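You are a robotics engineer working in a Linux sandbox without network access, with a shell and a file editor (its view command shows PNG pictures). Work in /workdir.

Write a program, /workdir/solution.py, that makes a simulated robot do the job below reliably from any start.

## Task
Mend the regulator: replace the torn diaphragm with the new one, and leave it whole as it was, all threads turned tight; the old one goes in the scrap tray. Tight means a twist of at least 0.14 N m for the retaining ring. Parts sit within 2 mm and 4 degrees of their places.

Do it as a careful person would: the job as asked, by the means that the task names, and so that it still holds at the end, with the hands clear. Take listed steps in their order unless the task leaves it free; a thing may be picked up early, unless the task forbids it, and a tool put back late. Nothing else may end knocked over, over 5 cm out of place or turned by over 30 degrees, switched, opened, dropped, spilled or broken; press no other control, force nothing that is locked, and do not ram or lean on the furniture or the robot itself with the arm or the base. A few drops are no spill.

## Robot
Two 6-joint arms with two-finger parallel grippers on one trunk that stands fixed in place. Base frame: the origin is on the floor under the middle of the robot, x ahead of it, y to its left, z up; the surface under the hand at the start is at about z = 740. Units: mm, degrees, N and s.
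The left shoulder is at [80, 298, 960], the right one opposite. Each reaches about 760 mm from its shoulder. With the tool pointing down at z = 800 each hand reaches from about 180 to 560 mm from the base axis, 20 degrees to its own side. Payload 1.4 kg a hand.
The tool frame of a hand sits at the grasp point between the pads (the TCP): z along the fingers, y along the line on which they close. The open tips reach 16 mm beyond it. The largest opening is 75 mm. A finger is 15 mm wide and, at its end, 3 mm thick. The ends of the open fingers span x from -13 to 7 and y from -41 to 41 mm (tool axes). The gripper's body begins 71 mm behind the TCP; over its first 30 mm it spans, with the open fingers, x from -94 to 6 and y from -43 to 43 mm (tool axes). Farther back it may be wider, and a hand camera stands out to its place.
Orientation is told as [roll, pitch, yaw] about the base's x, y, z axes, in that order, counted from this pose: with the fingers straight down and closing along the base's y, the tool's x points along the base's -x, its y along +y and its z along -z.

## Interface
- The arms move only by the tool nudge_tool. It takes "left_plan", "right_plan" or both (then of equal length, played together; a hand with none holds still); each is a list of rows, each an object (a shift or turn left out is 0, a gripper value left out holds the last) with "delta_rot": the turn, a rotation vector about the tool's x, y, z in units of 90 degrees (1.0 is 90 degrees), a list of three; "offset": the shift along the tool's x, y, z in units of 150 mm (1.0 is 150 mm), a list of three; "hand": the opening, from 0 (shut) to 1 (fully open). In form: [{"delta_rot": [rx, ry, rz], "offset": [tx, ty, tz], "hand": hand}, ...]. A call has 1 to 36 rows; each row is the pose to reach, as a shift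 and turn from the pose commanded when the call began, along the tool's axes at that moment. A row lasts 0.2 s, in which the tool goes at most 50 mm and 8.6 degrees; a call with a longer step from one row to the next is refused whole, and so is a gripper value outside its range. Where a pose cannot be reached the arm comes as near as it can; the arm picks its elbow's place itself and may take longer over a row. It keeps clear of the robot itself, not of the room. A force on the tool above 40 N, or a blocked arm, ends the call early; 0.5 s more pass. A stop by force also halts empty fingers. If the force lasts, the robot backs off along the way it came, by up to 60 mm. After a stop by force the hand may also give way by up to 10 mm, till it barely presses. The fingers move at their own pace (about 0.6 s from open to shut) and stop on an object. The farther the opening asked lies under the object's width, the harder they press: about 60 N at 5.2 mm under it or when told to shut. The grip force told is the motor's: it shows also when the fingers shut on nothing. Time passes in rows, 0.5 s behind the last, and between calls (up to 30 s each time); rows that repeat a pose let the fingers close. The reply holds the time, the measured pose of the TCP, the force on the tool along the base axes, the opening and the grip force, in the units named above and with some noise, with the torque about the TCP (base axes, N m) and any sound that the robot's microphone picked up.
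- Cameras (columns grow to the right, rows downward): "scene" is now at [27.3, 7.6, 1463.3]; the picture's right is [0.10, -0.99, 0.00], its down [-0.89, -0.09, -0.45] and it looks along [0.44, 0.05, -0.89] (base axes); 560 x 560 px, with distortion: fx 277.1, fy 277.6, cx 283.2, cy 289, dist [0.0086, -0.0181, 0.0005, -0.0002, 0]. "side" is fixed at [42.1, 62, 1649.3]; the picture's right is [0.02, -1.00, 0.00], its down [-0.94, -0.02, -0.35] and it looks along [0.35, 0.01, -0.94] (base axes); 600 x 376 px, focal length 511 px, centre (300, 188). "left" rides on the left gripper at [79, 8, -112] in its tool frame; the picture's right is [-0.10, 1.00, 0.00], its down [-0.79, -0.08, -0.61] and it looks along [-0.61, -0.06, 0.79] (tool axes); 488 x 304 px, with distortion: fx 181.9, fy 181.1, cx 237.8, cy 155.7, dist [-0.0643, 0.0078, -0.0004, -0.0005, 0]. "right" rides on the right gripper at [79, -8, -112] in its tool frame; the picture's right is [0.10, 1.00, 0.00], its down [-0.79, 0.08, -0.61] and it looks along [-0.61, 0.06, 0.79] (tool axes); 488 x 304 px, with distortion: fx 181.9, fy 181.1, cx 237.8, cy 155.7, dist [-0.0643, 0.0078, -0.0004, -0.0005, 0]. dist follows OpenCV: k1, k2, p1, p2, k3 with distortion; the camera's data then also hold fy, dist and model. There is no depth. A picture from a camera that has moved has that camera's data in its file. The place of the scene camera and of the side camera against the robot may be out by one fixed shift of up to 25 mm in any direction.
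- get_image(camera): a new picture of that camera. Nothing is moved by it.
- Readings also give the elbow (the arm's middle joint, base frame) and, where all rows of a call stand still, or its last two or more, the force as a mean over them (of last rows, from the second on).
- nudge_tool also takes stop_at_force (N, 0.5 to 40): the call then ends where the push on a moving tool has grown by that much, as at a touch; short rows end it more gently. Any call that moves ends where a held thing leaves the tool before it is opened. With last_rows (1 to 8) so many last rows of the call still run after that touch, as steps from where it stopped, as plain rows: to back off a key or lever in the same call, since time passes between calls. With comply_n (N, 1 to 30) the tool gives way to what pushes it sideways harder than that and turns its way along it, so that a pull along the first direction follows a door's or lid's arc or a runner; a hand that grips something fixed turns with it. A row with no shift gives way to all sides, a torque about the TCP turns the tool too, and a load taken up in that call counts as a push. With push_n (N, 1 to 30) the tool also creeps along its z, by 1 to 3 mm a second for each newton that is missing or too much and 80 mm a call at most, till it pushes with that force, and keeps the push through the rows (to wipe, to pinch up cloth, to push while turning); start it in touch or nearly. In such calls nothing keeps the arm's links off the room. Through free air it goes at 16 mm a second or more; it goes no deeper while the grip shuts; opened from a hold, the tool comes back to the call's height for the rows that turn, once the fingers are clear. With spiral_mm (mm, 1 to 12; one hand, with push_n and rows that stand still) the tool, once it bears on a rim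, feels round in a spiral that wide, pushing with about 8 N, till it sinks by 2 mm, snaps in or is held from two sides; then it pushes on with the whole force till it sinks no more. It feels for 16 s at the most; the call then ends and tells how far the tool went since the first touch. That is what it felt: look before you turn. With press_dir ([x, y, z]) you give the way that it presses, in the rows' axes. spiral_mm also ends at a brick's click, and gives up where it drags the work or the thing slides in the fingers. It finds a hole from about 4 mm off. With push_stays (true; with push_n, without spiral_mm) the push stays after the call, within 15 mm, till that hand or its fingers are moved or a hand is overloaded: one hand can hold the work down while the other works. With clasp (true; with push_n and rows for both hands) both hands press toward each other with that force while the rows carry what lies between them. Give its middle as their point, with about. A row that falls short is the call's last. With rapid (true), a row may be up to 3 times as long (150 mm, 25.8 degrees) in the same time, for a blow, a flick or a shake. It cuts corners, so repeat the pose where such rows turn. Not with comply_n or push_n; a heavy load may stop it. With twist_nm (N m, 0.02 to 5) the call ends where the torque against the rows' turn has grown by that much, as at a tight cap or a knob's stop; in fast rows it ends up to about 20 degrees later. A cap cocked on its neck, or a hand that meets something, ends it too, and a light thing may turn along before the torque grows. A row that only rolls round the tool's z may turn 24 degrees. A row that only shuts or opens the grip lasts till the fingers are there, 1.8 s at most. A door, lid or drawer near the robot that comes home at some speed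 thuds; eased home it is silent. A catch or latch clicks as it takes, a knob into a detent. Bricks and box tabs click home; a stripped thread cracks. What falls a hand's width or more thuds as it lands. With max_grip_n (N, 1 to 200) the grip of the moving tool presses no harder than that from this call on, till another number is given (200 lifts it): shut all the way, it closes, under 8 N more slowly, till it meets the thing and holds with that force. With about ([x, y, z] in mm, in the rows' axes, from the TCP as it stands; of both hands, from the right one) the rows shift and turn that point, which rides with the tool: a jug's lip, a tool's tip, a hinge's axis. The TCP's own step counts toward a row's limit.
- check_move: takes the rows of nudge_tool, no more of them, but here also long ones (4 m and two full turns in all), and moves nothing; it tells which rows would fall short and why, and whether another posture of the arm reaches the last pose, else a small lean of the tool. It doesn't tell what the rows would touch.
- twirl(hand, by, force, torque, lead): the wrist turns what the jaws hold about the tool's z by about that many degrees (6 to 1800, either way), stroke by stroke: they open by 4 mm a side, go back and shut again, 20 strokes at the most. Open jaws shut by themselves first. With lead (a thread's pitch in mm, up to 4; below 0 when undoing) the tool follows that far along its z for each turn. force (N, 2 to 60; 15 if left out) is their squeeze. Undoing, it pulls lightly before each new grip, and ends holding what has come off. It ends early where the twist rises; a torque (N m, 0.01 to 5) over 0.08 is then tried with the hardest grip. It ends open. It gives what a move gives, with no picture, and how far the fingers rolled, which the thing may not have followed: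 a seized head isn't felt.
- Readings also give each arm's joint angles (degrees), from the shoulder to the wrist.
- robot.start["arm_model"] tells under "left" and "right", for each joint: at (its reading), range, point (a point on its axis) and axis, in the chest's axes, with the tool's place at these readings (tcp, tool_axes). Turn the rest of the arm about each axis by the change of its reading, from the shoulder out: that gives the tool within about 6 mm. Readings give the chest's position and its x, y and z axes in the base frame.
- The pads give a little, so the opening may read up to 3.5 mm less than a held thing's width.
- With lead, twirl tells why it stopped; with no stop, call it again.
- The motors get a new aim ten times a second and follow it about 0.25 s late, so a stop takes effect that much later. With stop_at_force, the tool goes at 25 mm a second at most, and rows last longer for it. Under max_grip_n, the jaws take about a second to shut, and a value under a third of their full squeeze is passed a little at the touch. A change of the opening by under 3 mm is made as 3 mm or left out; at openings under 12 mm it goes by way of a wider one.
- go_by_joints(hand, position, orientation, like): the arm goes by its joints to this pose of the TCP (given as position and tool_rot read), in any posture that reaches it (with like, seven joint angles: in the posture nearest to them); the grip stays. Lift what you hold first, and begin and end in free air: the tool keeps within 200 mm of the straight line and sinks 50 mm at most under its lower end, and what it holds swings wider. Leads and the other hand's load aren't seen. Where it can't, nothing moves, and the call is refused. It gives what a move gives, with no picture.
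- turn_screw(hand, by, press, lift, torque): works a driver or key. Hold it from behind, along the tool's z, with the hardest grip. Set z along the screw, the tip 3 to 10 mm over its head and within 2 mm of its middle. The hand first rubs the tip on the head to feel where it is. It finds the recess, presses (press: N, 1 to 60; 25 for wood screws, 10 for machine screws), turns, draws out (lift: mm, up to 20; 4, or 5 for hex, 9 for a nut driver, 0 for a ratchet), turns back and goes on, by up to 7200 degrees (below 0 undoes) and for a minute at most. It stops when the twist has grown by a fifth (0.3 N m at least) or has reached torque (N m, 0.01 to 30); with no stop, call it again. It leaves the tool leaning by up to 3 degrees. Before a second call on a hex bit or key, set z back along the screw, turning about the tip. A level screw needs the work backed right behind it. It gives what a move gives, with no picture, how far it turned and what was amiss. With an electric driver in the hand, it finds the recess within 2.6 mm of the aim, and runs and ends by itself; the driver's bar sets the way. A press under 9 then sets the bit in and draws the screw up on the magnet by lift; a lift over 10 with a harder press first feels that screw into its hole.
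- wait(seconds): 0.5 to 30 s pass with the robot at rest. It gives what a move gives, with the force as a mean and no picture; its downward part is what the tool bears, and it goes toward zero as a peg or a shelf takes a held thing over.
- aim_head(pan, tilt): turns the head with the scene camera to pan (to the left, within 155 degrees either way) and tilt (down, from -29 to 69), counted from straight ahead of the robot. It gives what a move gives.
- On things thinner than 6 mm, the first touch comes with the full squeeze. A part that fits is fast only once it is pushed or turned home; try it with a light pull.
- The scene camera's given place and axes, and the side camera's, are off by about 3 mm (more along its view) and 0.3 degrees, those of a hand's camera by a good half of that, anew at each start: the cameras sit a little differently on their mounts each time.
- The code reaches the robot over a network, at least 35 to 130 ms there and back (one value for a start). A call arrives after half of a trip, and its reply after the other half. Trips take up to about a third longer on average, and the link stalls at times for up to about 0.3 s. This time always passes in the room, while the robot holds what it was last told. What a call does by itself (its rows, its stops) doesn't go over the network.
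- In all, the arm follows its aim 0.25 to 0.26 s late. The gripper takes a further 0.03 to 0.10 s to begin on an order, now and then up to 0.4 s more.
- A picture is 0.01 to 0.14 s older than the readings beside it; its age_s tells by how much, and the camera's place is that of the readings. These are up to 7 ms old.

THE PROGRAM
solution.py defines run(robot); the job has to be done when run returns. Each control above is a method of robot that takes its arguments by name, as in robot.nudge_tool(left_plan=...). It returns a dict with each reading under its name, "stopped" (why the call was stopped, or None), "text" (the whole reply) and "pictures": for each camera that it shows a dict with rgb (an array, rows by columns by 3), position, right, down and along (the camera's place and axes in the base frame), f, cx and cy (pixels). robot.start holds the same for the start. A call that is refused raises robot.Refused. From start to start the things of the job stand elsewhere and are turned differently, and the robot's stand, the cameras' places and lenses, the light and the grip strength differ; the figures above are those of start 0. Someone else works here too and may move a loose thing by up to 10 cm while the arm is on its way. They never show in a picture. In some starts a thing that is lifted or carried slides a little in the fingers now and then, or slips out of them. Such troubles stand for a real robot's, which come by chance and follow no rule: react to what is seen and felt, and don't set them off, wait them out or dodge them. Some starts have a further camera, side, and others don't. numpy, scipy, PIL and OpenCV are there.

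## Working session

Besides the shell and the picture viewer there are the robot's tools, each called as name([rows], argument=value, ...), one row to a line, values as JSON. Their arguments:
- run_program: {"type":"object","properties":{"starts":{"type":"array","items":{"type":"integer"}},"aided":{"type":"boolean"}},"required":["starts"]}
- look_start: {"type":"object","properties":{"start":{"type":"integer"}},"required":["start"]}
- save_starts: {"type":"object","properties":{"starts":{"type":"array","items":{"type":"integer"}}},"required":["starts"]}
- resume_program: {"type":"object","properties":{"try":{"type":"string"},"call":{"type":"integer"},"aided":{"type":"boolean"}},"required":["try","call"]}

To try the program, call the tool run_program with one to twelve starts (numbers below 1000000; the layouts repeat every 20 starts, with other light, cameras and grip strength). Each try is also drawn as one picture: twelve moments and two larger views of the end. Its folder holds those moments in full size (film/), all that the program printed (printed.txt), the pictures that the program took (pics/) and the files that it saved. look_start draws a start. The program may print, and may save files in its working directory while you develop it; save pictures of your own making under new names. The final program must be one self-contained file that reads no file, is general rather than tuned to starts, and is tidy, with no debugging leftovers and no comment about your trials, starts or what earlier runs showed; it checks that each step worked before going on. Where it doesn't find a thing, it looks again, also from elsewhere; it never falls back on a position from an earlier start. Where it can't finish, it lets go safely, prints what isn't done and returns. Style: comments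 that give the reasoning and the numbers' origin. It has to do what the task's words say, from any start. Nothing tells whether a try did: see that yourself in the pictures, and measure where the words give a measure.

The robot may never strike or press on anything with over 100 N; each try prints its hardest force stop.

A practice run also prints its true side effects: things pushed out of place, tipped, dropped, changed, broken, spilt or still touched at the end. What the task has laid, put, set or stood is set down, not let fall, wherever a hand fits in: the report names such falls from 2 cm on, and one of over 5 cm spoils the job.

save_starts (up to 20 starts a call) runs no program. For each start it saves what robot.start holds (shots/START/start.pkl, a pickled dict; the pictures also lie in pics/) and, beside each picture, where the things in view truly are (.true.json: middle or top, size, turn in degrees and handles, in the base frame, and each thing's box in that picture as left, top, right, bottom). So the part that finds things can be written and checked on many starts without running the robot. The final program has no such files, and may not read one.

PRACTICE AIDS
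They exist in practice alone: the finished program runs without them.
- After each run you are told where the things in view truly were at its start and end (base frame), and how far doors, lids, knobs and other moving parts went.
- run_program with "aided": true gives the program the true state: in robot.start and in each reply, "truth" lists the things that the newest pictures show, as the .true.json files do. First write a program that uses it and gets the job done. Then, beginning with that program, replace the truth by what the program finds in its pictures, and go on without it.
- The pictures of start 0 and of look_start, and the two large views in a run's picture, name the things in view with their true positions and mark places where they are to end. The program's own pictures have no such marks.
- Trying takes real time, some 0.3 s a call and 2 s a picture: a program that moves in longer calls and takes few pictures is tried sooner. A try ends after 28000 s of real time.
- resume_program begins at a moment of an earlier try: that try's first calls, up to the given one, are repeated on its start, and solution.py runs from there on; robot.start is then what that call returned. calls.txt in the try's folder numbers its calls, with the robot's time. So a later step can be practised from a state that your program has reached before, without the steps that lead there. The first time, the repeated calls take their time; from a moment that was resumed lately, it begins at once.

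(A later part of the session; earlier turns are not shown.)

View /workdir/tmp/a.png

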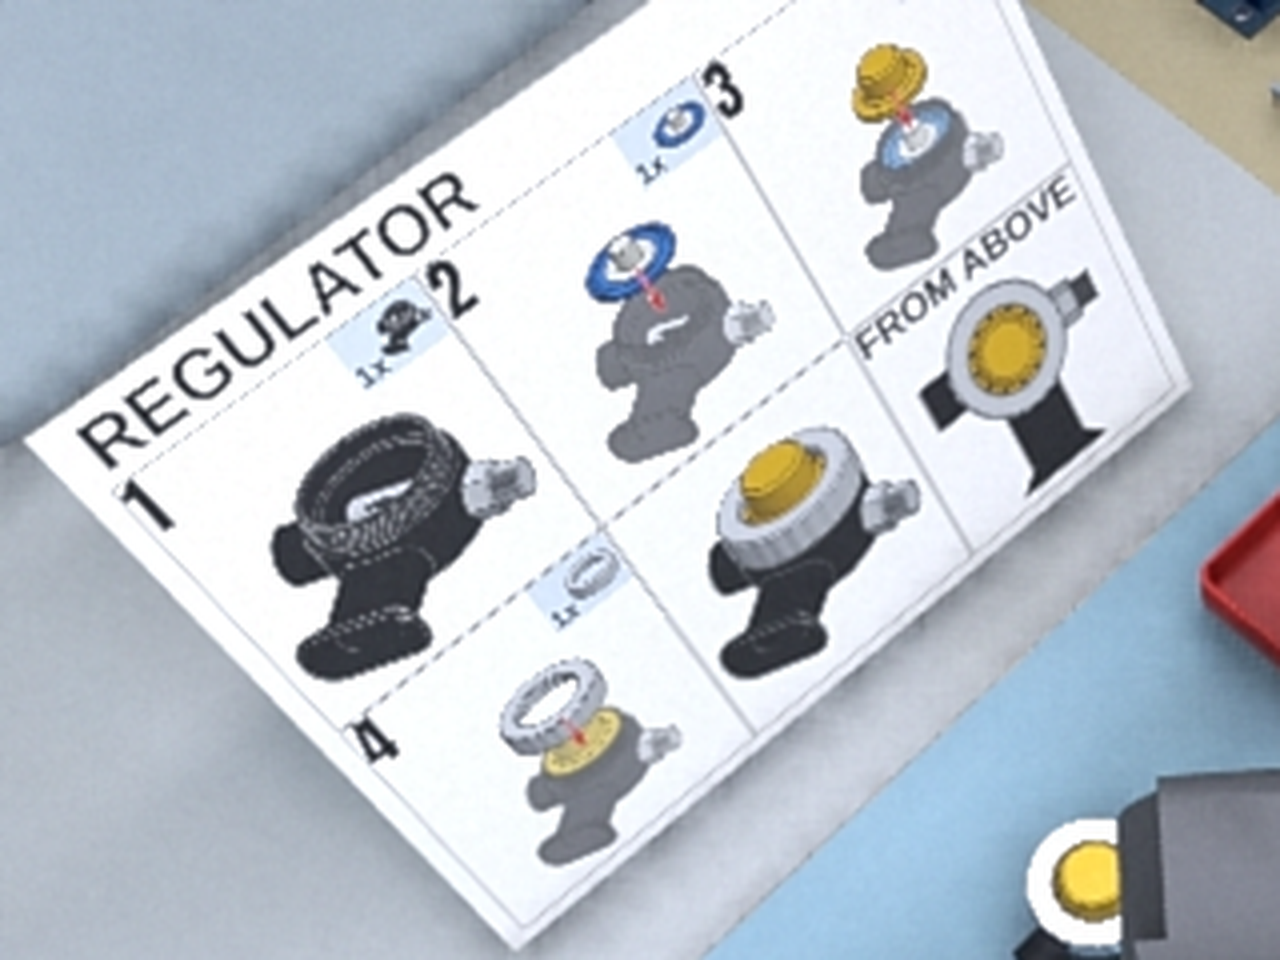

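View /workdir/tmp/b.png

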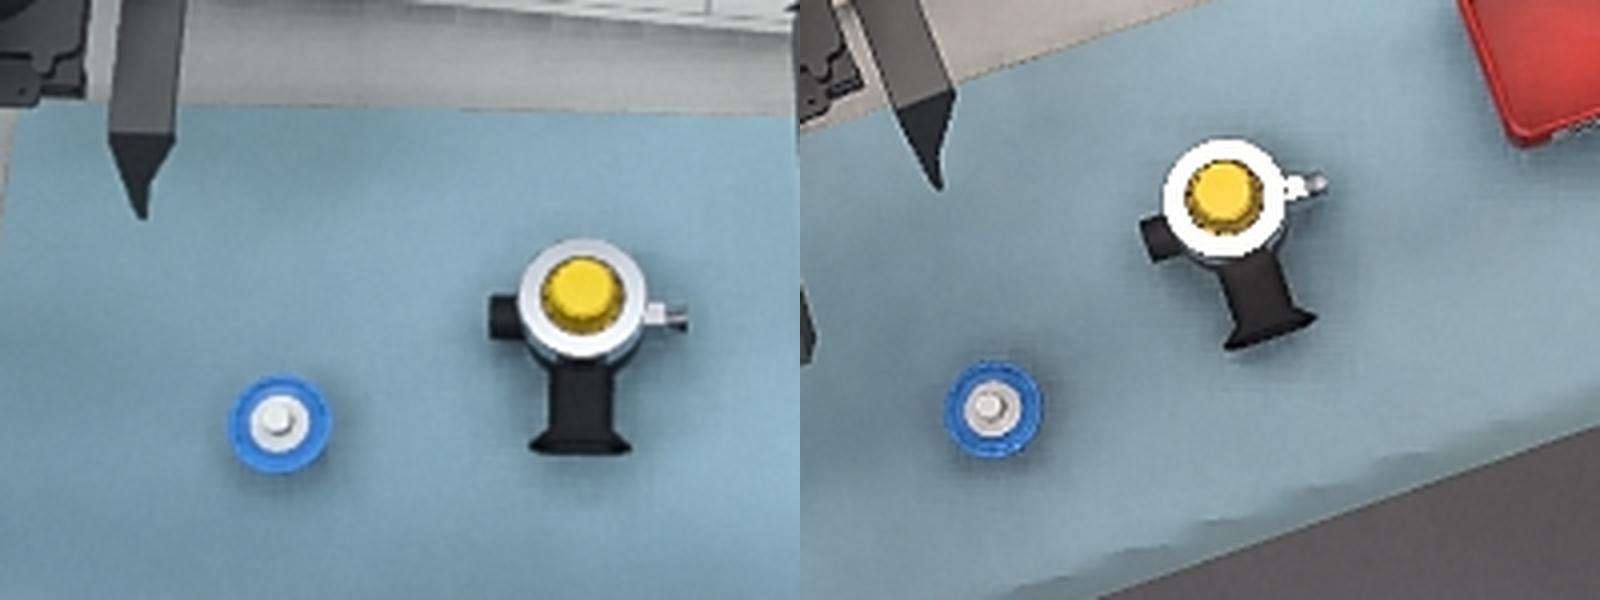

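```bash
cd /workdir; cat > tmp/kin.py <<'EOF'
import pickle, numpy as np
from scipy.spatial.transform import Rotation as Rot
np.set_printoptions(precision=2,suppress=True,linewidth=150)
d=pickle.load(open('shots/0/start.pkl','rb'))
def fk(m,q):
    R=np.eye(3);t=np.zeros(3);pts=[];axs=[]
    for i in range(7):
        a=np.array(m['axis'][i],float);p=np.array(m['point'][i],float)
        pts.append(R@p+t);axs.append(R@a)
        if np.linalg.norm(a)<.5: continue
        Ri=Rot.from_rotvec(a/np.linalg.norm(a)*np.radians(q[i]-m['at'][i])).as_matrix()
        t=t+R@(p-Ri@p);R=R@Ri
    return R@np.array(m['tcp'])+t,R@np.array(m['tool_axes']).T,np.array(pts),np.array(axs)
if __name__=='__main__':
  for s in (0,5):
    d=pickle.load(open(f'shots/{s}/start.pkl','rb'))
    for h in('left','right'):
        m=d['arm_model'][h]
        p,R,pts,axs=fk(m,[0,0,0,90,90,90,0])
        print(h,p);print(R);print(np.hstack([pts,axs]))
EOF
python3 tmp/kin.py; python3 -c "
import pickle
for s in range(20):
    d=pickle.load(open(f'shots/{s}/start.pkl','rb'))
    print(s,d['left_tool_rot'],d['right_tool_rot'],d['head pan, tilt'],d['pictures']['scene']['position'],d['pictures']['scene']['f'],d['pictures']['left']['f'],d['pictures']['right']['f'],d['pictures']['left']['cx'],d['pictures']['left']['cy'],d['pictures']['left']['dist'][:2],d['pictures']['left']['rgb'].shape,d['pictures']['scene']['rgb'].shape)
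"
```

```text
left [280.99 300.    83.71]
[[-1. -0. -0.]
 [-0.  1.  0.]
 [ 0. -0. -1.]]
[[ 60.   300.   -40.9    0.     0.    -1.  ]
 [ 80.04 300.     0.    -0.     1.     0.  ]
 [ 80.04 300.     0.     0.     0.     0.  ]
 [ 80.04 300.02 263.95  -0.     1.     0.  ]
 [325.07 300.   323.94  -0.     1.     0.  ]
 [364.48 300.05 250.02   1.     0.    -0.  ]
 [325.05 300.03 214.63   0.    -0.     1.  ]]
right [ 281.02 -300.     83.71]
[[-1. -0. -0.]
 [-0.  1.  0.]
 [ 0.  0. -1.]]
[[  60.   -300.    -40.9     0.      0.      1.  ]
 [  79.95 -299.98   -0.     -0.      1.      0.  ]
 [  79.95 -299.98   -0.      0.      0.      0.  ]
 [  79.97 -299.99  263.96   -0.      1.     -0.  ]
 [ 324.99 -299.97  323.97   -0.      1.      0.  ]
 [ 364.5  -299.99  250.03   -1.     -0.      0.  ]
 [ 324.95 -299.99  214.67   -0.      0.     -1.  ]]
left [280.96 299.99  83.71]
[[-1. -0. -0.]
 [-0.  1. -0.]
 [-0.  0. -1.]]
[[ 60.   300.   -40.9    0.     0.    -1.  ]
 [ 79.99 299.97   0.    -0.     1.     0.  ]
 [ 79.99 299.97   0.     0.     0.     0.  ]
 [ 80.   299.93 264.03  -0.     1.     0.  ]
 [324.99 299.92 323.98  -0.     1.     0.  ]
 [364.55 300.   250.03   1.     0.    -0.  ]
 [324.95 300.01 214.68   0.     0.     1.  ]]
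right [ 280.99 -300.01   83.69]
[[-1. -0.  0.]
 [-0.  1.  0.]
 [-0. -0. -1.]]
[[  60.   -300.    -40.9     0.      0.      1.  ]
 [  80.02 -300.04   -0.     -0.      1.      0.  ]
 [  80.02 -300.04   -0.      0.      0.      0.  ]
 [  79.99 -299.97  263.97   -0.      1.     -0.  ]
 [ 324.92 -299.97  324.03   -0.      1.      0.  ]
 [ 364.48 -300.01  250.     -1.     -0.     -0.  ]
 [ 325.   -299.93  214.73    0.      0.     -1.  ]]
0 [0.0, 0.4, 0.1] [0.0, -0.4, 0.0] [5.9, 63.5] [  27.3    7.6 1463.3] 277.1 181.9 181.9 237.8 155.7 [-0.0643  0.0078] (304, 488, 3) (560, 560, 3)
1 [0.1, -0.3, -0.1] [0.6, -0.1, 0.0] [3.1, 58.2] [  35.8    4.5 1470.5] 271.0 181.9 181.9 237.8 155.7 [-0.0643  0.0078] (304, 488, 3) (560, 560, 3)
2 [-0.5, -0.3, 0.1] [-1.3, 0.4, 0.1] [2.8, 66.6] [  22.5    3.3 1459.4] 274.2 181.9 181.9 237.8 155.7 [-0.0643  0.0078] (304, 488, 3) (560, 560, 3)
3 [-0.3, 0.2, 0.1] [-0.6, 1.3, 0.2] [-1.6, 60.8] [  31.9   -2.2 1466.8] 292.3 181.9 181.9 237.8 155.7 [-0.0643  0.0078] (304, 488, 3) (560, 560, 3)
4 [0.0, -0.4, -0.1] [0.6, 0.0, 0.0] [-6.3, 57.9] [  35.8   -9.1 1470.9] 271.2 181.9 181.9 237.8 155.7 [-0.0643  0.0078] (304, 488, 3) (560, 560, 3)
5 [0.0, -0.4, 0.1] [0.4, -0.4, 0.2] [-5.9, 58.8] [  34.5   -8.2 1469.6] 276.5 181.9 181.9 237.8 155.7 [-0.0643  0.0078] (304, 488, 3) (560, 560, 3)
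6 [-0.6, 0.0, 0.0] [0.8, -0.8, 0.0] [-14.2, 63.6] [  25.3  -18.  1463.1] 303.9 181.9 181.9 237.8 155.7 [-0.0643  0.0078] (304, 488, 3) (560, 560, 3)
7 [-0.1, -0.4, 0.1] [0.4, -0.1, 0.0] [-5.5, 58.3] [  35.2   -7.9 1470.2] 269.2 181.9 181.9 237.8 155.7 [-0.0643  0.0078] (304, 488, 3) (560, 560, 3)
8 [0.4, -0.1, 0.1] [0.1, 0.1, 0.2] [14.9, 63.0] [  26.1   19.1 1463.9] 301.7 181.9 181.9 237.8 155.7 [-0.0643  0.0078] (304, 488, 3) (560, 560, 3)
9 [0.1, -0.3, -0.1] [0.0, -0.4, 0.1] [-1.2, 58.3] [  35.7   -1.7 1470.3] 280.6 181.9 181.9 237.8 155.7 [-0.0643  0.0078] (304, 488, 3) (560, 560, 3)
10 [-0.5, -0.1, -0.1] [0.3, 1.1, 0.1] [-16.6, 64.3] [  23.3  -20.6 1462.1] 269.8 181.9 181.9 237.8 155.7 [-0.0643  0.0078] (304, 488, 3) (560, 560, 3)
11 [0.2, -0.4, 0.2] [0.3, 0.0, -0.2] [-6.0, 57.8] [  36.    -8.7 1471.1] 270.7 181.9 181.9 237.8 155.7 [-0.0643  0.0078] (304, 488, 3) (560, 560, 3)
12 [0.0, -0.3, -0.1] [0.0, -0.2, 0.2] [-7.5, 66.6] [  22.    -8.9 1459.4] 294.0 181.9 181.9 237.8 155.7 [-0.0643  0.0078] (304, 488, 3) (560, 560, 3)
13 [-0.7, -0.3, 0.1] [0.4, 0.0, 0.2] [-7.3, 61.6] [  30.    -9.7 1465.7] 295.4 181.9 181.9 237.8 155.7 [-0.0643  0.0078] (304, 488, 3) (560, 560, 3)
14 [-1.3, -0.3, -0.1] [0.2, -0.3, 0.1] [-6.6, 58.4] [  35.    -9.4 1470.2] 269.6 181.9 181.9 237.8 155.7 [-0.0643  0.0078] (304, 488, 3) (560, 560, 3)
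15 [-0.2, 0.1, 0.1] [0.3, 0.1, 0.0] [-16.3, 54.7] [  37.4  -24.4 1475.6] 271.0 181.9 181.9 237.8 155.7 [-0.0643  0.0078] (304, 488, 3) (560, 560, 3)
16 [0.7, 1.2, 0.0] [0.1, -0.3, 0.2] [-4.5, 66.6] [  22.4   -5.4 1459.4] 270.4 181.9 181.9 237.8 155.7 [-0.0643  0.0078] (304, 488, 3) (560, 560, 3)
17 [-0.5, 0.0, 0.1] [0.6, -0.1, 0.1] [0.0, 62.4] [  29.5    0.  1464.7] 301.5 181.9 181.9 237.8 155.7 [-0.0643  0.0078] (304, 488, 3) (560, 560, 3)
18 [-0.7, 0.0, -0.1] [0.4, 0.1, 0.0] [-16.7, 58.2] [  32.4  -23.5 1470.4] 274.5 181.9 181.9 237.8 155.7 [-0.0643  0.0078] (304, 488, 3) (560, 560, 3)
19 [-0.3, 0.0, 0.1] [0.4, 0.0, 0.2] [5.6, 66.3] [  22.8    6.8 1459.8] 273.2 181.9 181.9 237.8 155.7 [-0.0643  0.0078] (304, 488, 3) (560, 560, 3)
```

```bash
cd /workdir; mkdir -p dev; cat > dev/lib0.py <<'EOF'
import pickle, time
import numpy as np
from scipy.spatial.transform import Rotation as Rot
np.set_printoptions(precision=2,suppress=True,linewidth=170)
R0=np.diag([-1.,1.,-1.])
def rot(v): return Rot.from_rotvec(np.radians(np.asarray(v,float))).as_matrix()
def rotvec(R): return np.degrees(Rot.from_matrix(R).as_rotvec())
def down(yaw,tilt=0): return rot([0,0,yaw])@R0@rot([0,tilt,0])
LOG=[]
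class Bot:
    def __init__(s,robot):
        s.r=robot; s.last=robot.start; s.truth=robot.start.get('truth')
    def call(s,name,show=False,**k):
        t=time.time()
        o=getattr(s.r,name)(**k)
        if 'left_position' in o: s.last=o
        if show: print(name,{a:b for a,b in k.items() if 'plan' not in a},'keys',list(o),'pics',list(o.get('pictures',{})),'real %.2f'%(time.time()-t),'\n',o['text'])
        return o
    def pose(s,h):
        o=s.last
        return np.array(o[h+'_position']),Rot.from_euler('xyz',o[h+'_tool_rot'],degrees=True).as_matrix()@R0
    def st(s,h,tag=''):
        o=s.last
        print(tag,'t',o['time_s'],h,o[h+'_position'],o[h+'_tool_rot'],'F',o[h+'_force'],'T',o[h+'_wrist_torque'],'w',o[h+'_width'],o[h+'_grasp_force'],'q',o[h+'_joint angles'],o.get('stopped'))
    def shift(s,h,dp,dr=(0,0,0),hand=None,mm=25,deg=7,hold=0,show=False,**k):
        p,R=s.pose(h)
        o=R.T@np.asarray(dp,float); w=R.T@np.asarray(dr,float)
        n=int(max(1,np.ceil(np.linalg.norm(o)/mm),np.ceil(np.linalg.norm(w)/deg)))
        assert n+hold<=36,n
        rows=[dict(offset=list(o*min(1,i/n)/150),delta_rot=list(w*min(1,i/n)/90)) for i in range(1,n+hold+1)]
        if hand is not None:
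            for r in rows: r['hand']=hand
        return s.call('nudge_tool',show=show,**{h+'_plan':rows},**k)
    def goto(s,h,p,R,it=2,**k):
        for i in range(it):
            p0,Rn=s.pose(h)
            s.shift(h,np.asarray(p)-p0,rotvec(R@Rn.T),**k)
            s.st(h,'goto%d'%i)
    def pic(s,cam,tag=''):
        o=s.r.get_image(camera=cam)
        LOG.append(dict(tag=tag,cam=cam,pic=dict(o['pictures'][cam]),reading={k:v for k,v in s.last.items() if k!='pictures'},truth=o.get('truth'),text=o['text']))
        return o
def save(): pickle.dump(LOG,open('log.pkl','wb'))
def thing(truth,name):
    for t in (truth['things'] if isinstance(truth,dict) else truth):
        if t['name']==name: return t
EOF
cat > dev/e1.py <<'EOF'
def run(robot):
    b=Bot(robot)
    print(b.truth)
    c=np.array(thing(b.truth,'retaining ring')['centre'])
    b.shift('right',[0,-150,0],show=True)
    b.goto('left',c+[0,0,120],down(-40))
    o=b.pic('left'); print(list(o),o['text'])
    b.goto('left',c+[0,0,70],down(-40))
    b.pic('left')
    b.goto('left',c+[0,0,45],down(-40))
    b.pic('left'); b.pic('side'); b.pic('scene')
    b.shift('left',[0,0,0],hand=0,hold=3,show=True)
    b.pic('left')
    b.shift('left',[0,0,0],hand=.4,hold=3)
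    b.pic('left')
    c=np.array(thing(b.truth,'new diaphragm')['centre'])
    b.goto('left',c+[0,0,70],down(-40),hand=1)
    b.pic('left')
    b.goto('left',c+[0,0,35],down(-40),hand=1)
    b.pic('left')
    save()
EOF
cat dev/lib0.py dev/e1.py > solution.py
```

```text
(no output)
```

run_program(starts=[17], aided=true)

```text
start 17: the program ran to its end; ended at 17 s after 22 calls; force stops 0; side effects: none; picture: runs/002_start17/film.png
truly, at the start (base frame, mm): new diaphragm middle [275.0, 205.0, 771.0], turned 90.0 degrees; purge cover middle [330.0, 70.0, 792.0], turned -90.0 degrees; retaining ring middle [330.0, 70.0, 785.0], turned -90.0 degrees; scrap top [360.0, -125.0, 755.0], turned -90.0 degrees; regulator case middle [313.0, 68.0, 769.0], turned -90.0 degrees; regulator job board middle [305.0, 70.0, 752.0], turned -90.0 degrees; scrap tray middle [360.0, -125.0, 765.0], turned -90.0 degrees; regulator leaflet middle [617.0, 37.0, 873.0], turned -93.0 degrees; blue hose middle [452.0, -355.0, 744.0]
truly, at the end (base frame, mm): new diaphragm middle [275.0, 205.0, 771.0], turned 90.0 degrees; purge cover middle [330.0, 70.0, 792.0], turned -90.0 degrees; retaining ring middle [330.0, 70.0, 785.0], turned -90.0 degrees; scrap top [360.0, -125.0, 755.0], turned -90.0 degrees; regulator case middle [313.0, 68.0, 769.0], turned -90.0 degrees; regulator job board middle [305.0, 70.0, 752.0], turned -90.0 degrees; scrap tray middle [360.0, -125.0, 765.0], turned -90.0 degrees; blue hose middle [452.0, -355.0, 744.0]; regulator leaflet middle [617.0, 37.0, 873.0], turned -93.0 degrees; red hose middle [452.0, -473.0, 744.0]; blue hose plug middle [558.0, -323.0, 747.0], turned -90.0 degrees; blue hose plug middle [558.0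, -387.0, 747.0], turned -90.0 degrees
0.8, 32.2, 0.0, 91.2, 56.3, 90.0, 0.4] None
goto1 t 6.2 left [329.2, 70.0, 855.8] [-0.2, 0.1, -40.0] F [0.2, -1.5, 1.3] T [0.03, 0.0, 0.01] w 75.1 0.1 q [40.4, 32.4, 0.0, 91.5, 56.2, 89.8, 0.3] None
goto0 t 7.3 left [331.0, 69.3, 828.3] [0.0, 0.1, -40.0] F [0.7, -0.5, 0.3] T [0.0, 0.01, -0.03] w 75.1 0.1 q [40.4, 35.2, 0.0, 93.8, 51.1, 90.0, 0.4] None
goto1 t 8.1 left [331.2, 69.9, 828.6] [0.0, 0.1, -39.9] F [0.0, -0.4, 0.4] T [0.0, 0.01, 0.0] w 75.1 0.1 q [40.3, 35.1, 0.0, 93.8, 51.2, 90.0, 0.4] None
nudge_tool {} keys ['stopped', 'text', 'time_s', 'left_position', 'left_tool_rot', 'left_force', 'left_mean force', 'left_wrist_torque', 'left_width', 'left_grasp_force', 'left_joint angles', 'left_elbow', 'right_position', 'right_tool_rot', 'right_force', 'right_mean force', 'right_wrist_torque', 'right_width', 'right_grasp_force', 'right_joint angles', 'right_elbow', "left joints allow a turn about the tool's z of", 'chest position', 'chest axes', 'head pan, tilt', 'truth', 'pictures'] pics [] real 0.88 
 time_s: 10.3
left_position: [329.4, 71.3, 826.8]
left_tool_rot: [0.0, 0.4, -40.0]
left_force: [-0.2, -0.7, 0.4]
left_mean force: [0.51, -0.54, -0.12]
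left_wrist_torque: [0.02, -0.02, 0.01]
left_width: 0.0
left_grasp_force: 44.1
left_joint angles: [40.3, 35.1, 0.0, 94.3, 51.0, 90.0, 0.3]
left_elbow: [191.0, 188.9, 1175.9]
right_position: [261.7, -233.5, 994.8]
right_tool_rot: [0.3, -0.2, 0.0]
right_force: [-0.1, 0.8, -0.1]
right_mean force: [0.28, 0.34, 0.14]
right_wrist_torque: [0.02, 0.01, -0.01]
right_width: 75.1
right_grasp_force: 0.0
right_joint angles: [15.0, -4.1, 0.0, 105.2, 78.7, 89.8, 15.0]
right_elbow: [61.0, -300.0, 1223.1]
left joints allow a turn about the tool's z of: [120.0, -120.0]
chest position: [-0.0, 0.1, 959.9]
chest axes: [[1.0, 0.0, 0.0], [0.0, 1.0, 0.0], [0.0, 0.0, 1.0]]
head pan, tilt: [0.0, 62.4]
goto0 t 13.9 left [275.2, 205.7, 840.1] [0.1, 0.1, -39.7] F [1.9, -0.3, 0.1] T [0.03, 0.06, 0.01] w 75.1 0.0 q [26.2, 10.4, 0.0, 126.9, 42.8, 90.1, -13.5] None
goto1 t 14.7 left [274.9, 206.1, 840.7] [0.2, 0.1, -40.1] F [-0.6, 0.8, -0.5] T [-0.01, 0.01, 0.03] w 75.1 0.1 q [26.3, 10.1, 0.0, 127.0, 42.9, 90.2, -13.8] None
goto0 t 15.8 left [278.2, 203.3, 809.6] [-0.1, -0.6, -40.1] F [1.2, -1.0, 0.1] T [0.02, 0.06, 0.06] w 75.1 0.0 q [26.2, 14.9, 0.0, 129.7, 34.9, 89.7, -13.8] None
goto1 t 16.5 left [274.8, 204.9, 805.3] [-0.2, -0.2, -40.0] F [0.0, 0.1, 0.3] T [0.01, -0.02, 0.05] w 75.1 0.0 q [26.3, 15.2, 0.0, 130.6, 34.0, 89.8, -13.8] None
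```

```bash
cd /workdir; ls -R runs/002_start17 | head -70; head -c 4500 runs/002_start17/printed.txt; cat runs/002_start17/calls.txt | head -30
```

```text
runs/002_start17:
calls.txt
film
film.png
log.pkl
pics
printed.txt
solution.py

runs/002_start17/film:
00_0s.png
01_0s.png
02_5s.png
03_5s.png
04_5s.png
05_8s.png
06_8s.png
07_14s.png
08_14s.png
09_14s.png
10_17s.png
11_17s.png

runs/002_start17/pics:
000_left.json
000_left.png
000_right.json
000_right.png
000_scene.json
000_scene.png
000_side.json
000_side.png
004_left.json
004_left.png
008_left.json
008_left.png
011_left.json
011_left.png
012_side.json
012_side.png
013_scene.json
013_scene.png
015_left.json
015_left.png
017_left.json
017_left.png
021_left.json
021_left.png
024_left.json
024_left.png
[{'name': 'new diaphragm', 'centre': [275.0, 205.0, 771.0], 'size': [46.0, 46.0, 13.0], 'yaw': 90.0, 'tilt': 0, 'foot_top_z': [765.0, 778.0]}, {'name': 'purge cover', 'centre': [330.0, 70.0, 792.0], 'size': [46.0, 46.0, 21.0], 'yaw': -90.0, 'tilt': 0, 'foot_top_z': [782.0, 803.0]}, {'name': 'retaining ring', 'centre': [330.0, 70.0, 785.0], 'size': [59.0, 59.0, 14.0], 'yaw': -90.0, 'tilt': 0, 'foot_top_z': [778.0, 792.0]}, {'name': 'scrap', 'top': [360.0, -125.0, 755.0], 'size': [104.0, 84.0], 'yaw': -90.0}, {'name': 'regulator case', 'centre': [313.0, 68.0, 769.0], 'size': [91.0, 92.0, 36.0], 'yaw': -90.0, 'tilt': 0, 'foot_top_z': [751.0, 787.0]}, {'name': 'regulator job board', 'centre': [305.0, 70.0, 752.0], 'size': [560.0, 280.0, 25.0], 'yaw': -90.0, 'tilt': 0, 'foot_top_z': [740.0, 765.0]}, {'name': 'scrap tray', 'centre': [360.0, -125.0, 765.0], 'size': [110.0, 90.0, 28.0], 'yaw': -90.0, 'tilt': 0, 'foot_top_z': [751.0, 779.0]}, {'name': 'regulator leaflet', 'centre': [617.0, 37.0, 873.0], 'size': [420.0, 193.0,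 265.0], 'yaw': -93.0, 'tilt': 0, 'foot_top_z': [740.0, 1005.0]}, {'name': 'blue hose', 'centre': [452.0, -355.0, 744.0], 'corners': [[397.0, -327.0, 743.0], [392.0, -378.0, 743.0], [533.0, -387.0, 747.0], [533.0, -323.0, 747.0]], 'top_z': 747.0}]
nudge_tool {} keys ['stopped', 'text', 'time_s', 'left_position', 'left_tool_rot', 'left_force', 'left_wrist_torque', 'left_width', 'left_grasp_force', 'left_joint angles', 'left_elbow', 'right_position', 'right_tool_rot', 'right_force', 'right_wrist_torque', 'right_width', 'right_grasp_force', 'right_joint angles', 'right_elbow', "right joints allow a turn about the tool's z of", 'chest position', 'chest axes', 'head pan, tilt', 'truth', 'pictures'] pics [] real 0.91 
 time_s: 1.8
left_position: [294.0, 159.1, 974.9]
left_tool_rot: [-0.5, 0.0, 0.1]
left_force: [-0.6, -0.3, 0.7]
left_wrist_torque: [-0.01, -0.03, -0.01]
left_width: 75.1
left_grasp_force: 0.1
left_joint angles: [26.6, 8.4, 0.0, 96.8, 74.6, 89.5, 26.7]
left_elbow: [112.0, 274.1, 1221.0]
right_position: [261.6, -233.4, 995.0]
right_tool_rot: [0.3, -0.2, 0.1]
right_force: [0.8, -0.1, 0.0]
right_wrist_torque: [0.0, -0.01, -0.02]
right_width: 75.1
right_grasp_force: 0.1
right_joint angles: [15.0, -4.1, 0.0, 105.1, 78.7, 89.8, 15.0]
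right_elbow: [61.0, -300.0, 1223.1]
right joints allow a turn about the tool's z of: [110.0, -140.0]
chest position: [-0.0, 0.1, 959.9]
chest axes: [[1.0, 0.0, 0.0], [0.0, 1.0, 0.0], [0.0, 0.0, 1.0]]
head pan, tilt: [0.0, 62.4]
goto0 t 3.6 left [327.8, 72.2, 906.1] [0.0, 0.1, -39.6] F [-1.1, 0.7, -0.5] T [0.03, 0.06, 0.06] w 75.1 0.1 q [40.3, 29.0, 0.0, 85.0, 66.2, 90.0, 0.8] None
goto1 t 4.3 left [331.9, 69.1, 904.4] [0.1, -0.1, -40.1] F [2.3, -1.1, -0.1] T [0.02, 0.05, -0.03] w 75.1 0.1 q [40.3, 30.0, 0.0, 83.7, 66.2, 90.1, 0.2] None
['stopped', 'text', 'taken', 'truth', 'pictures'] taken
goto0 t 5.4 left [328.8, 67.1, 858.2] [0.0, -0.3, -40.4] F [1.9, -0.5, 0.4] T [0.03, 0.06, 0.02] w 75.1 0.0 q [40.8, 32.2, 0.0, 91.2, 56.3, 90.0, 0.4] None
goto1 t 6.2 left [329.2, 70.0, 855.8] [-0.2, 0.1, -40.0] F [0.2, -1.5, 1.3] T [0.03, 0.0, 0.01] w 75.1 0.1 q [40.4, 32.4, 0.0, 91.5, 56.2, 89.8, 0.3] None
goto0 t 7.3 left [331.0, 69.3, 828.3] [0.0, 0.1, -40.0] F [0.7, -0.5, 0.3] T [0.0, 0.01, -0.03] w 75.1 0.1 q [40.4, 35.2, 0.0, 93.8, 51.1, 90.0, 0.4] None
goto1 t 8.1 left [331.2, 69.9, 828.6] [0.0, 0.1, -39.9] F [0.0, -0.4, 0.4] T [0.0, 0.01, 0.0] w 75.1 0.1 q [40.3, 35.1, 0.0, 93.8, 51.2, 90.0, 0.4] None
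nudge_tool {} keys ['stopped', 'text', 'time_s', 'left_position', 'left_tool_rot', 'left_force', 'left_mean force', 'left_wrist_torque', 'left_width', 'left_grasp_force', 'left_joint angles', 'left_elbow', 'right_position', 'right_tool_rot', 'right_force', 'right_mean force', 'right_wrist_torque', 'right_width', 'right_grasp_force', 'right_joint angles', 'right_elbow', "left joints allow a turn about the tool's z of", 'chest position', 'chest axes', 'head pan, tilt', 'truth', 'pictures'] pics [] real 0.88 
 time_s: 10.3
left_position: [329.4, 71.3, 826.8]
left_tool_rot: [0.0, 0.4, -40.0]
left_force: [-0.2, -0.7, 0.4]
left_mean force: [0.51, -0.54, -0.12]
left_wrist_torque: [0.02, -0.02, 0.01]
left_width: 0.0
left_grasp_force: 44.1
left_joint angles: [40.3, 35.1, 0.0, 94.3, 51.0, 90.0, 0.3]
left_elbow: [191.0, 188.9, 1175.9]
right_position: [261.7, -233.5, 994.8]
right_tool_rot: [0.3, -0.2, 0.0]
right_force: [-0.1, 0.8, -0.1]
right_mean force: [0.28, 0.34, 0.14]
right_wrist_torque: 1 1.8 s nudge_tool
2 3.6 s nudge_tool
3 4.3 s nudge_tool
4 4.4 s get_image
5 5.4 s nudge_tool
6 6.2 s nudge_tool
7 6.3 s get_image
8 7.3 s nudge_tool
9 8.1 s nudge_tool
10 8.2 s get_image
11 8.2 s get_image
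12 8.3 s get_image
13 10.3 s nudge_tool
14 10.4 s get_image
15 12.0 s nudge_tool
16 12.1 s get_image
17 13.9 s nudge_tool
18 14.7 s nudge_tool
19 14.7 s get_image
20 15.8 s nudge_tool
21 16.5 s nudge_tool
22 16.6 s get_image
```

```bash
cd /workdir; cat > dev/mont.py <<'EOF'
import sys
from PIL import Image, ImageDraw
# usage: mont.py out cols scale [crop=l,t,r,b] files...
out,cols,sc=sys.argv[1],int(sys.argv[2]),float(sys.argv[3]); fs=sys.argv[4:]
crop=None
if fs[0].startswith('crop='): crop=tuple(map(int,fs[0][5:].split(','))); fs=fs[1:]
ims=[Image.open(f).convert('RGB') for f in fs]
if crop: ims=[i.crop(crop) for i in ims]
ims=[i.resize((int(i.width*sc),int(i.height*sc)),Image.BICUBIC) for i in ims]
w=max(i.width for i in ims);h=max(i.height for i in ims)
W=Image.new('RGB',(w*cols,h*((len(ims)+cols-1)//cols)))
for k,i in enumerate(ims):
    ImageDraw.Draw(i).text((3,3),fs[k].split('/')[-1][:-4],fill=(255,0,255))
    W.paste(i,(w*(k%cols),h*(k//cols)))
W.save(out)
EOF
P=runs/002_start17/pics; python3 dev/mont.py tmp/a.png 2 1.7 $P/008_left.png $P/011_left.png $P/015_left.png $P/017_left.png $P/021_left.png $P/024_left.png
```

```text
(no output)
```

View /workdir/tmp/a.png

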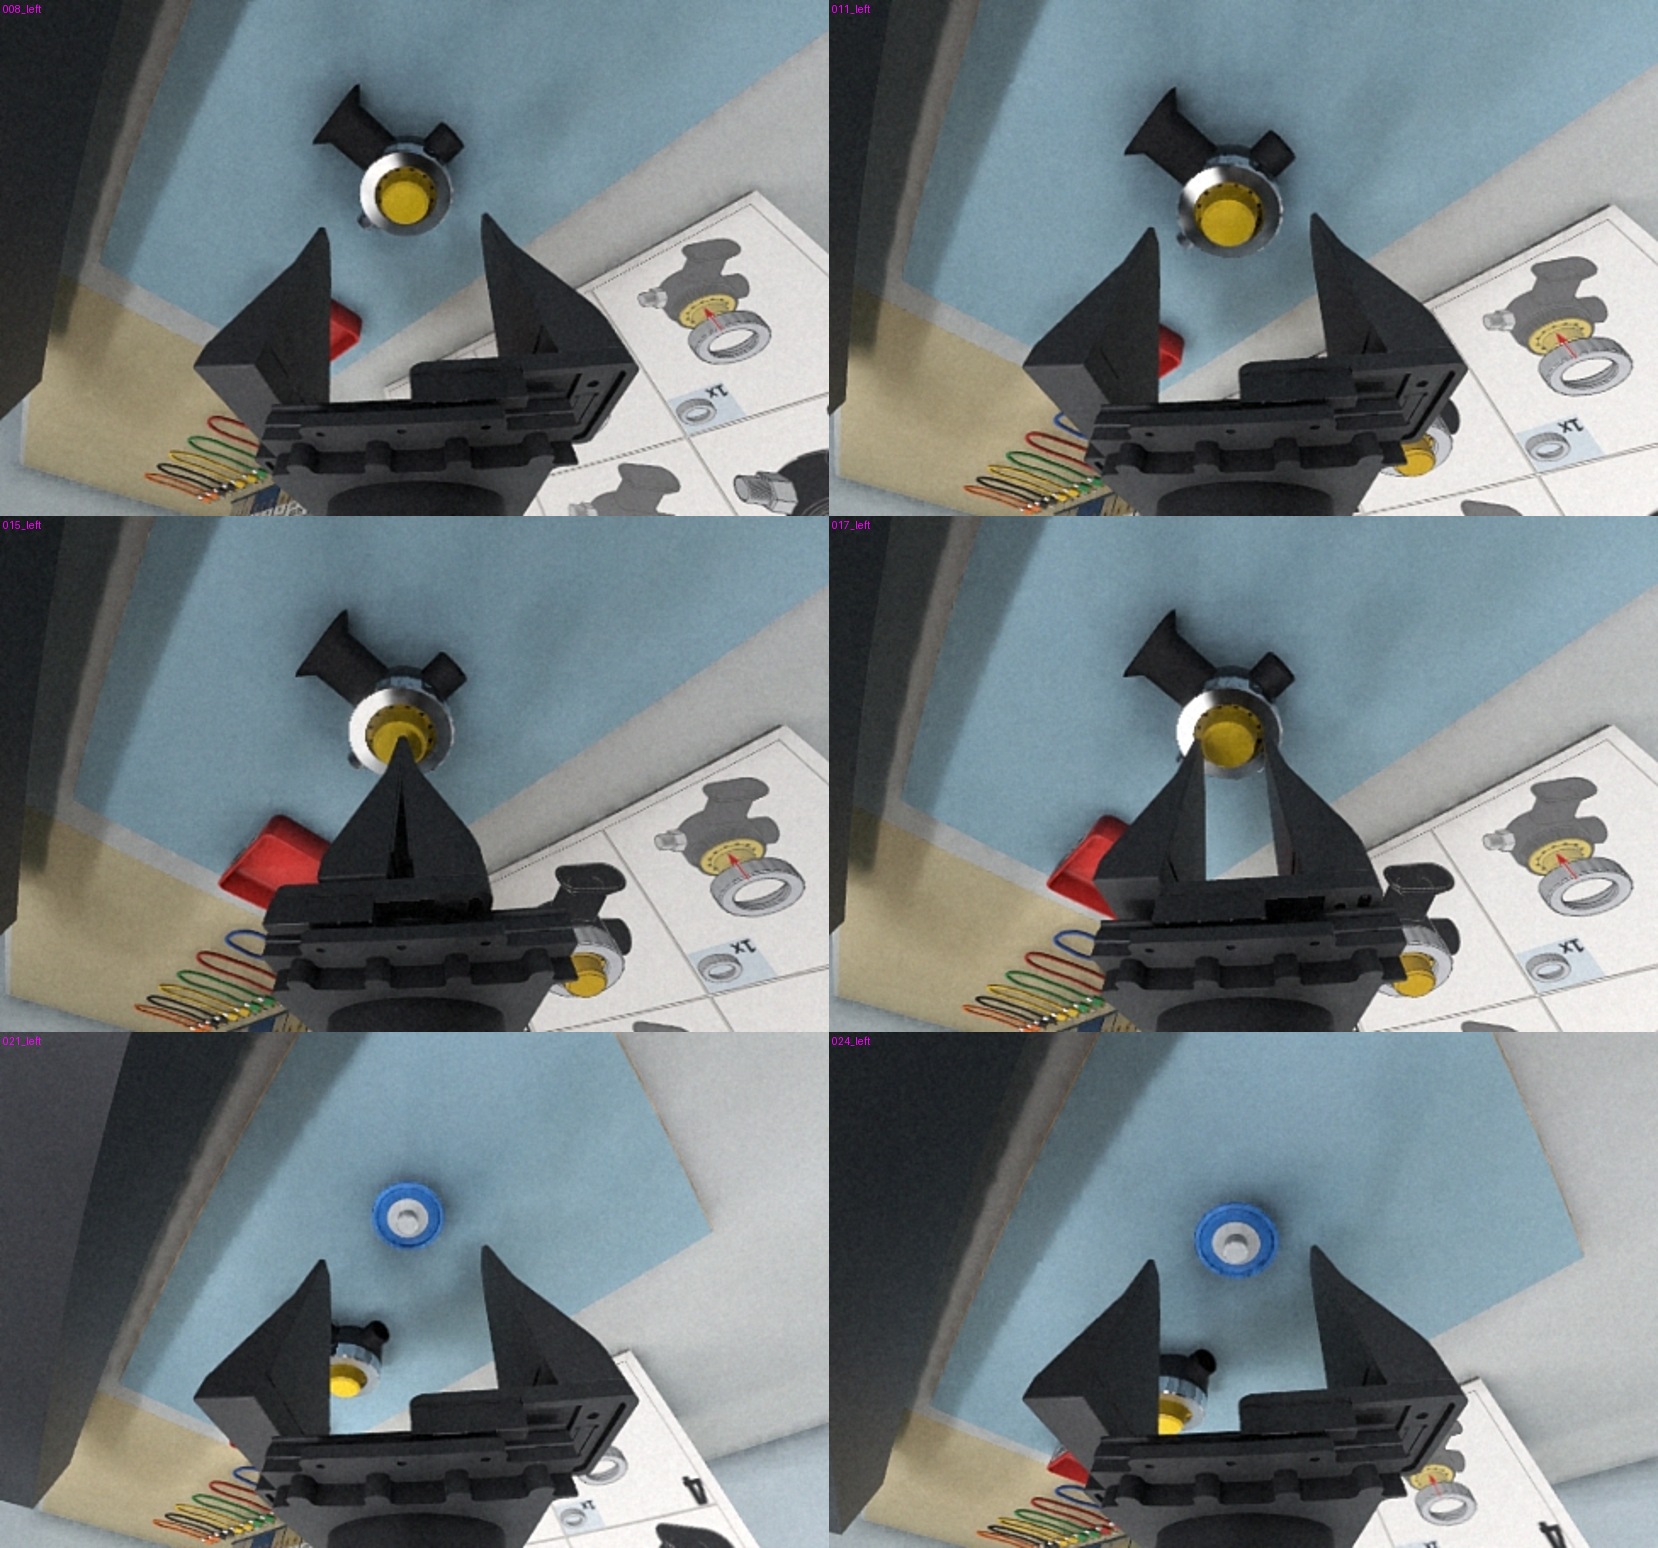

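```bash
cd /workdir; cat > dev/viz.py <<'EOF'
import pickle,numpy as np,cv2
from scipy.spatial.transform import Rotation as Rot
np.set_printoptions(precision=2,suppress=True,linewidth=170)
def campose(p): return np.array(p['position'],float),np.array([p['right'],p['down'],p['along']],float).T
def proj(p,X,pose=None):
    t,R=pose or campose(p)
    c=(np.atleast_2d(X)-t)@R
    x,y=c[:,0]/c[:,2],c[:,1]/c[:,2]
    k1,k2,p1,p2,k3=p.get('dist',[0]*5)
    r2=x*x+y*y;g=1+k1*r2+k2*r2*r2+k3*r2**3
    uv=np.stack([p['cx']+p['f']*(x*g+2*p1*x*y+p2*(r2+2*x*x)),p['cy']+p.get('fy',p['f'])*(y*g+p1*(r2+2*y*y)+2*p2*x*y)],1)
    uv[(c[:,2]<5)|(r2>4.5)]=np.nan
    return uv
def circ(c,r,n=60):
    a=np.linspace(0,2*np.pi,n,endpoint=False)
    return np.asarray(c,float)+r*np.stack([np.cos(a),np.sin(a),0*a],1)
def draw(im,uv,sc,col=(255,0,255),off=(0,0)):
    for u,v in uv:
        if np.isfinite(u) and abs(u)<3000 and abs(v)<3000: cv2.circle(im,(int(round(((u-off[0]+.5)*sc-.5)*4)),int(round(((v-off[1]+.5)*sc-.5)*4))),3,col,-1,cv2.LINE_AA,2)
def big(p,sc): return cv2.resize(np.ascontiguousarray(p['rgb']),None,fx=sc,fy=sc,interpolation=cv2.INTER_CUBIC)
def savem(ims,cols,fn):
    h=max(i.shape[0] for i in ims);w=max(i.shape[1] for i in ims)
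    W=np.zeros((h*((len(ims)+cols-1)//cols),w*cols,3),np.uint8)
    for k,i in enumerate(ims): W[h*(k//cols):h*(k//cols)+i.shape[0],w*(k%cols):w*(k%cols)+i.shape[1]]=i
    cv2.imwrite(fn,W[...,::-1])
def truth(s):
    import json,glob
    seen={}
    for f in glob.glob(f'/workdir/shots/{s%20}/pics/*.true.json'):
        for o in json.load(open(f))['things']: seen[o['name']]=o
    return seen
EOF
cat > tmp/o.py <<'EOF'
import sys; sys.path.insert(0,'dev')
from viz import *
ims=[]
for s,h in ((0,'left'),(0,'right'),(3,'left'),(3,'right'),(8,'left'),(12,'right')):
    p=pickle.load(open(f'shots/{s}/start.pkl','rb'))['pictures'][h];T=truth(s)
    im=big(p,1.6)
    c=np.array(T['retaining ring']['centre']);c[2]=792
    draw(im,proj(p,circ(c,29.5)),1.6)
    d=np.array(T['new diaphragm']['centre']);d[2]=768
    draw(im,proj(p,circ(d,23)),1.6)
    b=np.array(T['regulator job board']['centre']);b[2]=751
    cs=[b+[x,y,0] for x,y in((140,280),(140,-280),(-140,-280),(-140,280))]
    for i in range(4): draw(im,proj(p,np.linspace(cs[i],cs[(i+1)%4],60)),1.6)
    ims.append(im)
savem(ims,2,'tmp/a.png')
EOF
python3 tmp/o.py
```

```text
(no output)
```

View /workdir/tmp/a.png

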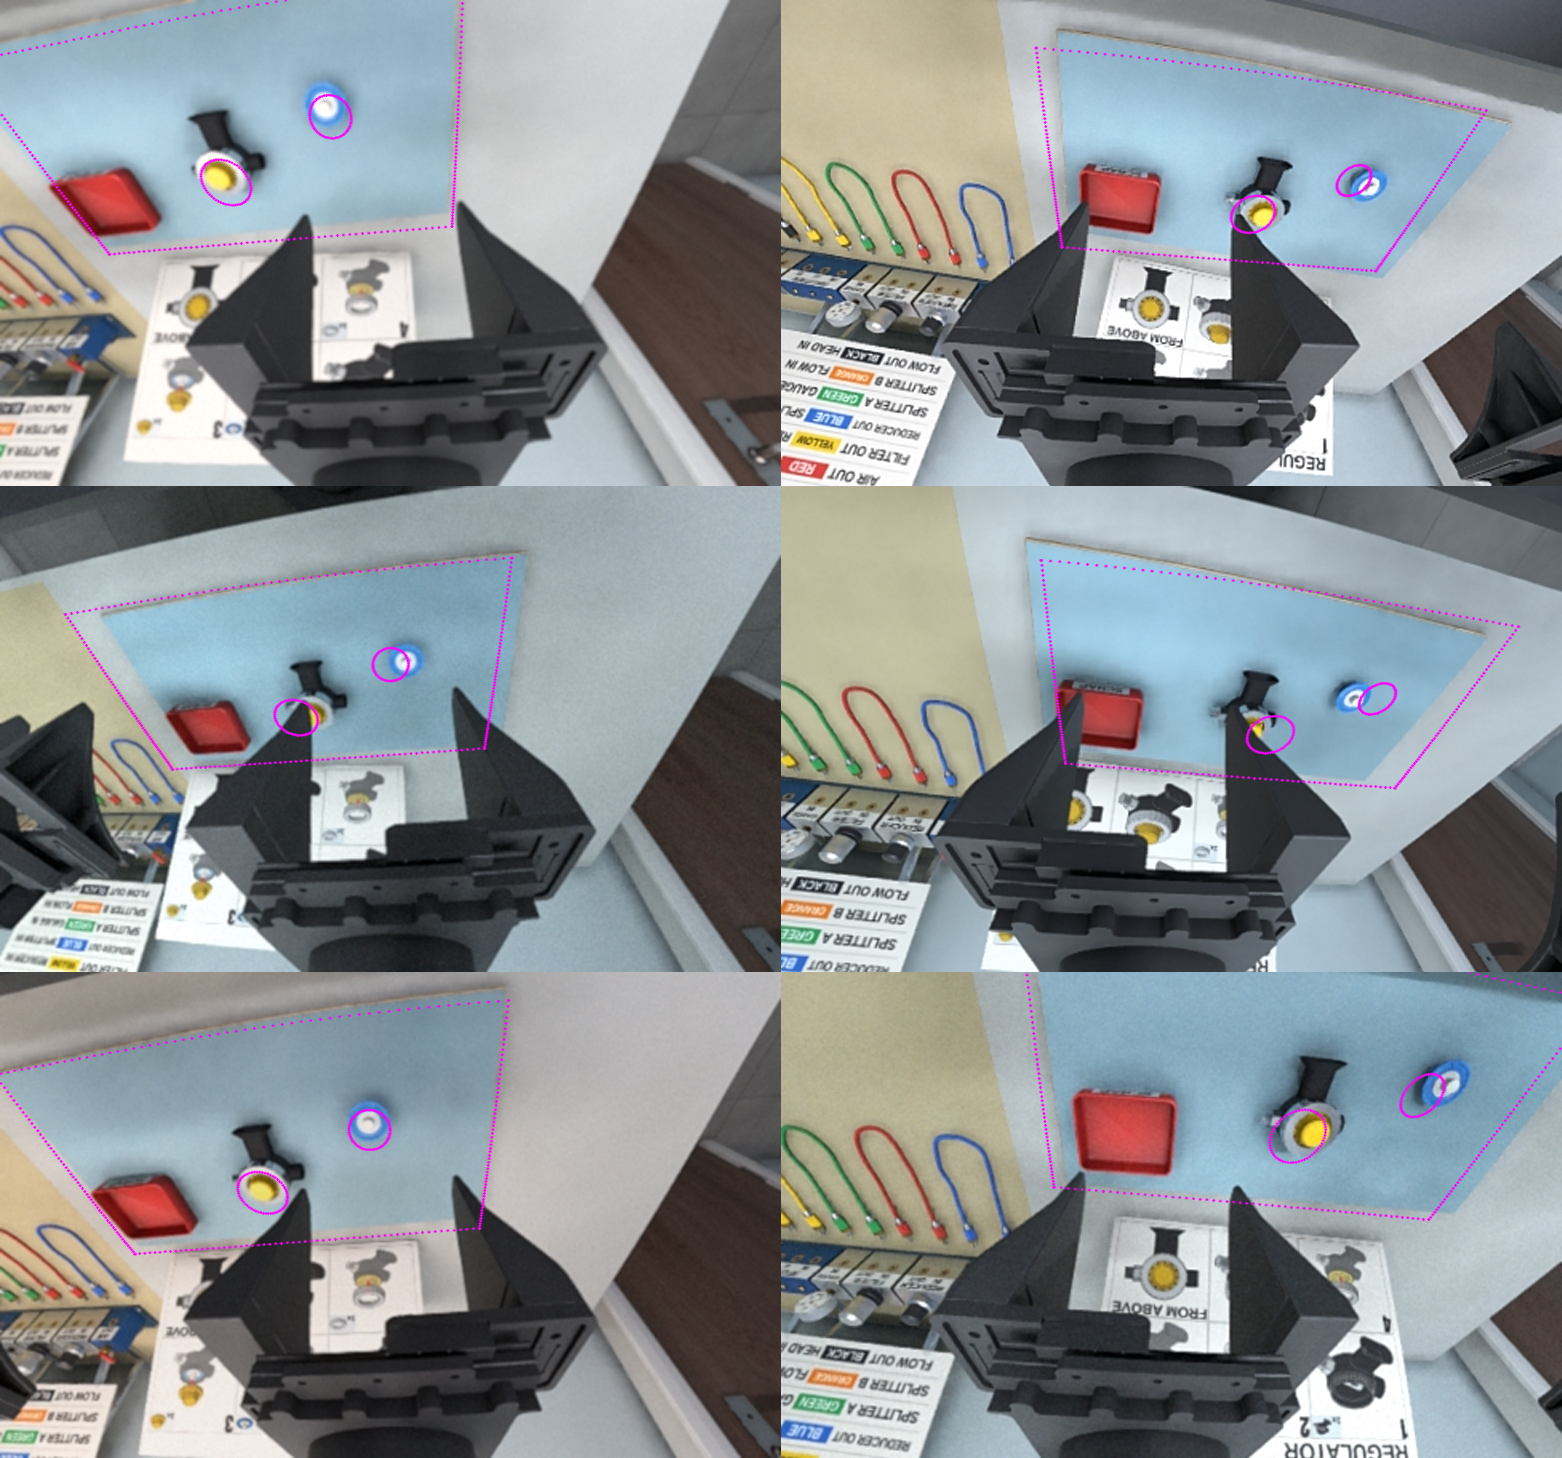

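```bash
cd /workdir; python3 - <<'EOF'
import sys; sys.path.insert(0,'dev')
from viz import *
import cv2
def crop(f,x,y,w=60,h=45,sc=8):
    im=cv2.imread(f)[...,::-1]
    return cv2.resize(np.ascontiguousarray(im[y:y+h,x:x+w]),None,fx=sc,fy=sc,interpolation=cv2.INTER_NEAREST)
P='runs/002_start17/pics/'
ims=[crop(P+'024_left.png',415,110),crop(P+'024_left.png',40,190),crop(P+'024_left.png',100,40),
crop('shots/3/pics/000_right.png',140,20),crop('shots/3/pics/000_right.png',400,70),crop('shots/0/pics/000_side.png',120,240),
crop(P+'024_left.png',205,92,80,60,6),crop(P+'011_left.png',195,90,80,60,6),crop(P+'015_left.png',195,92,80,60,6)]
savem(ims,3,'tmp/a.png')
EOF
```

```text
(no output)
```

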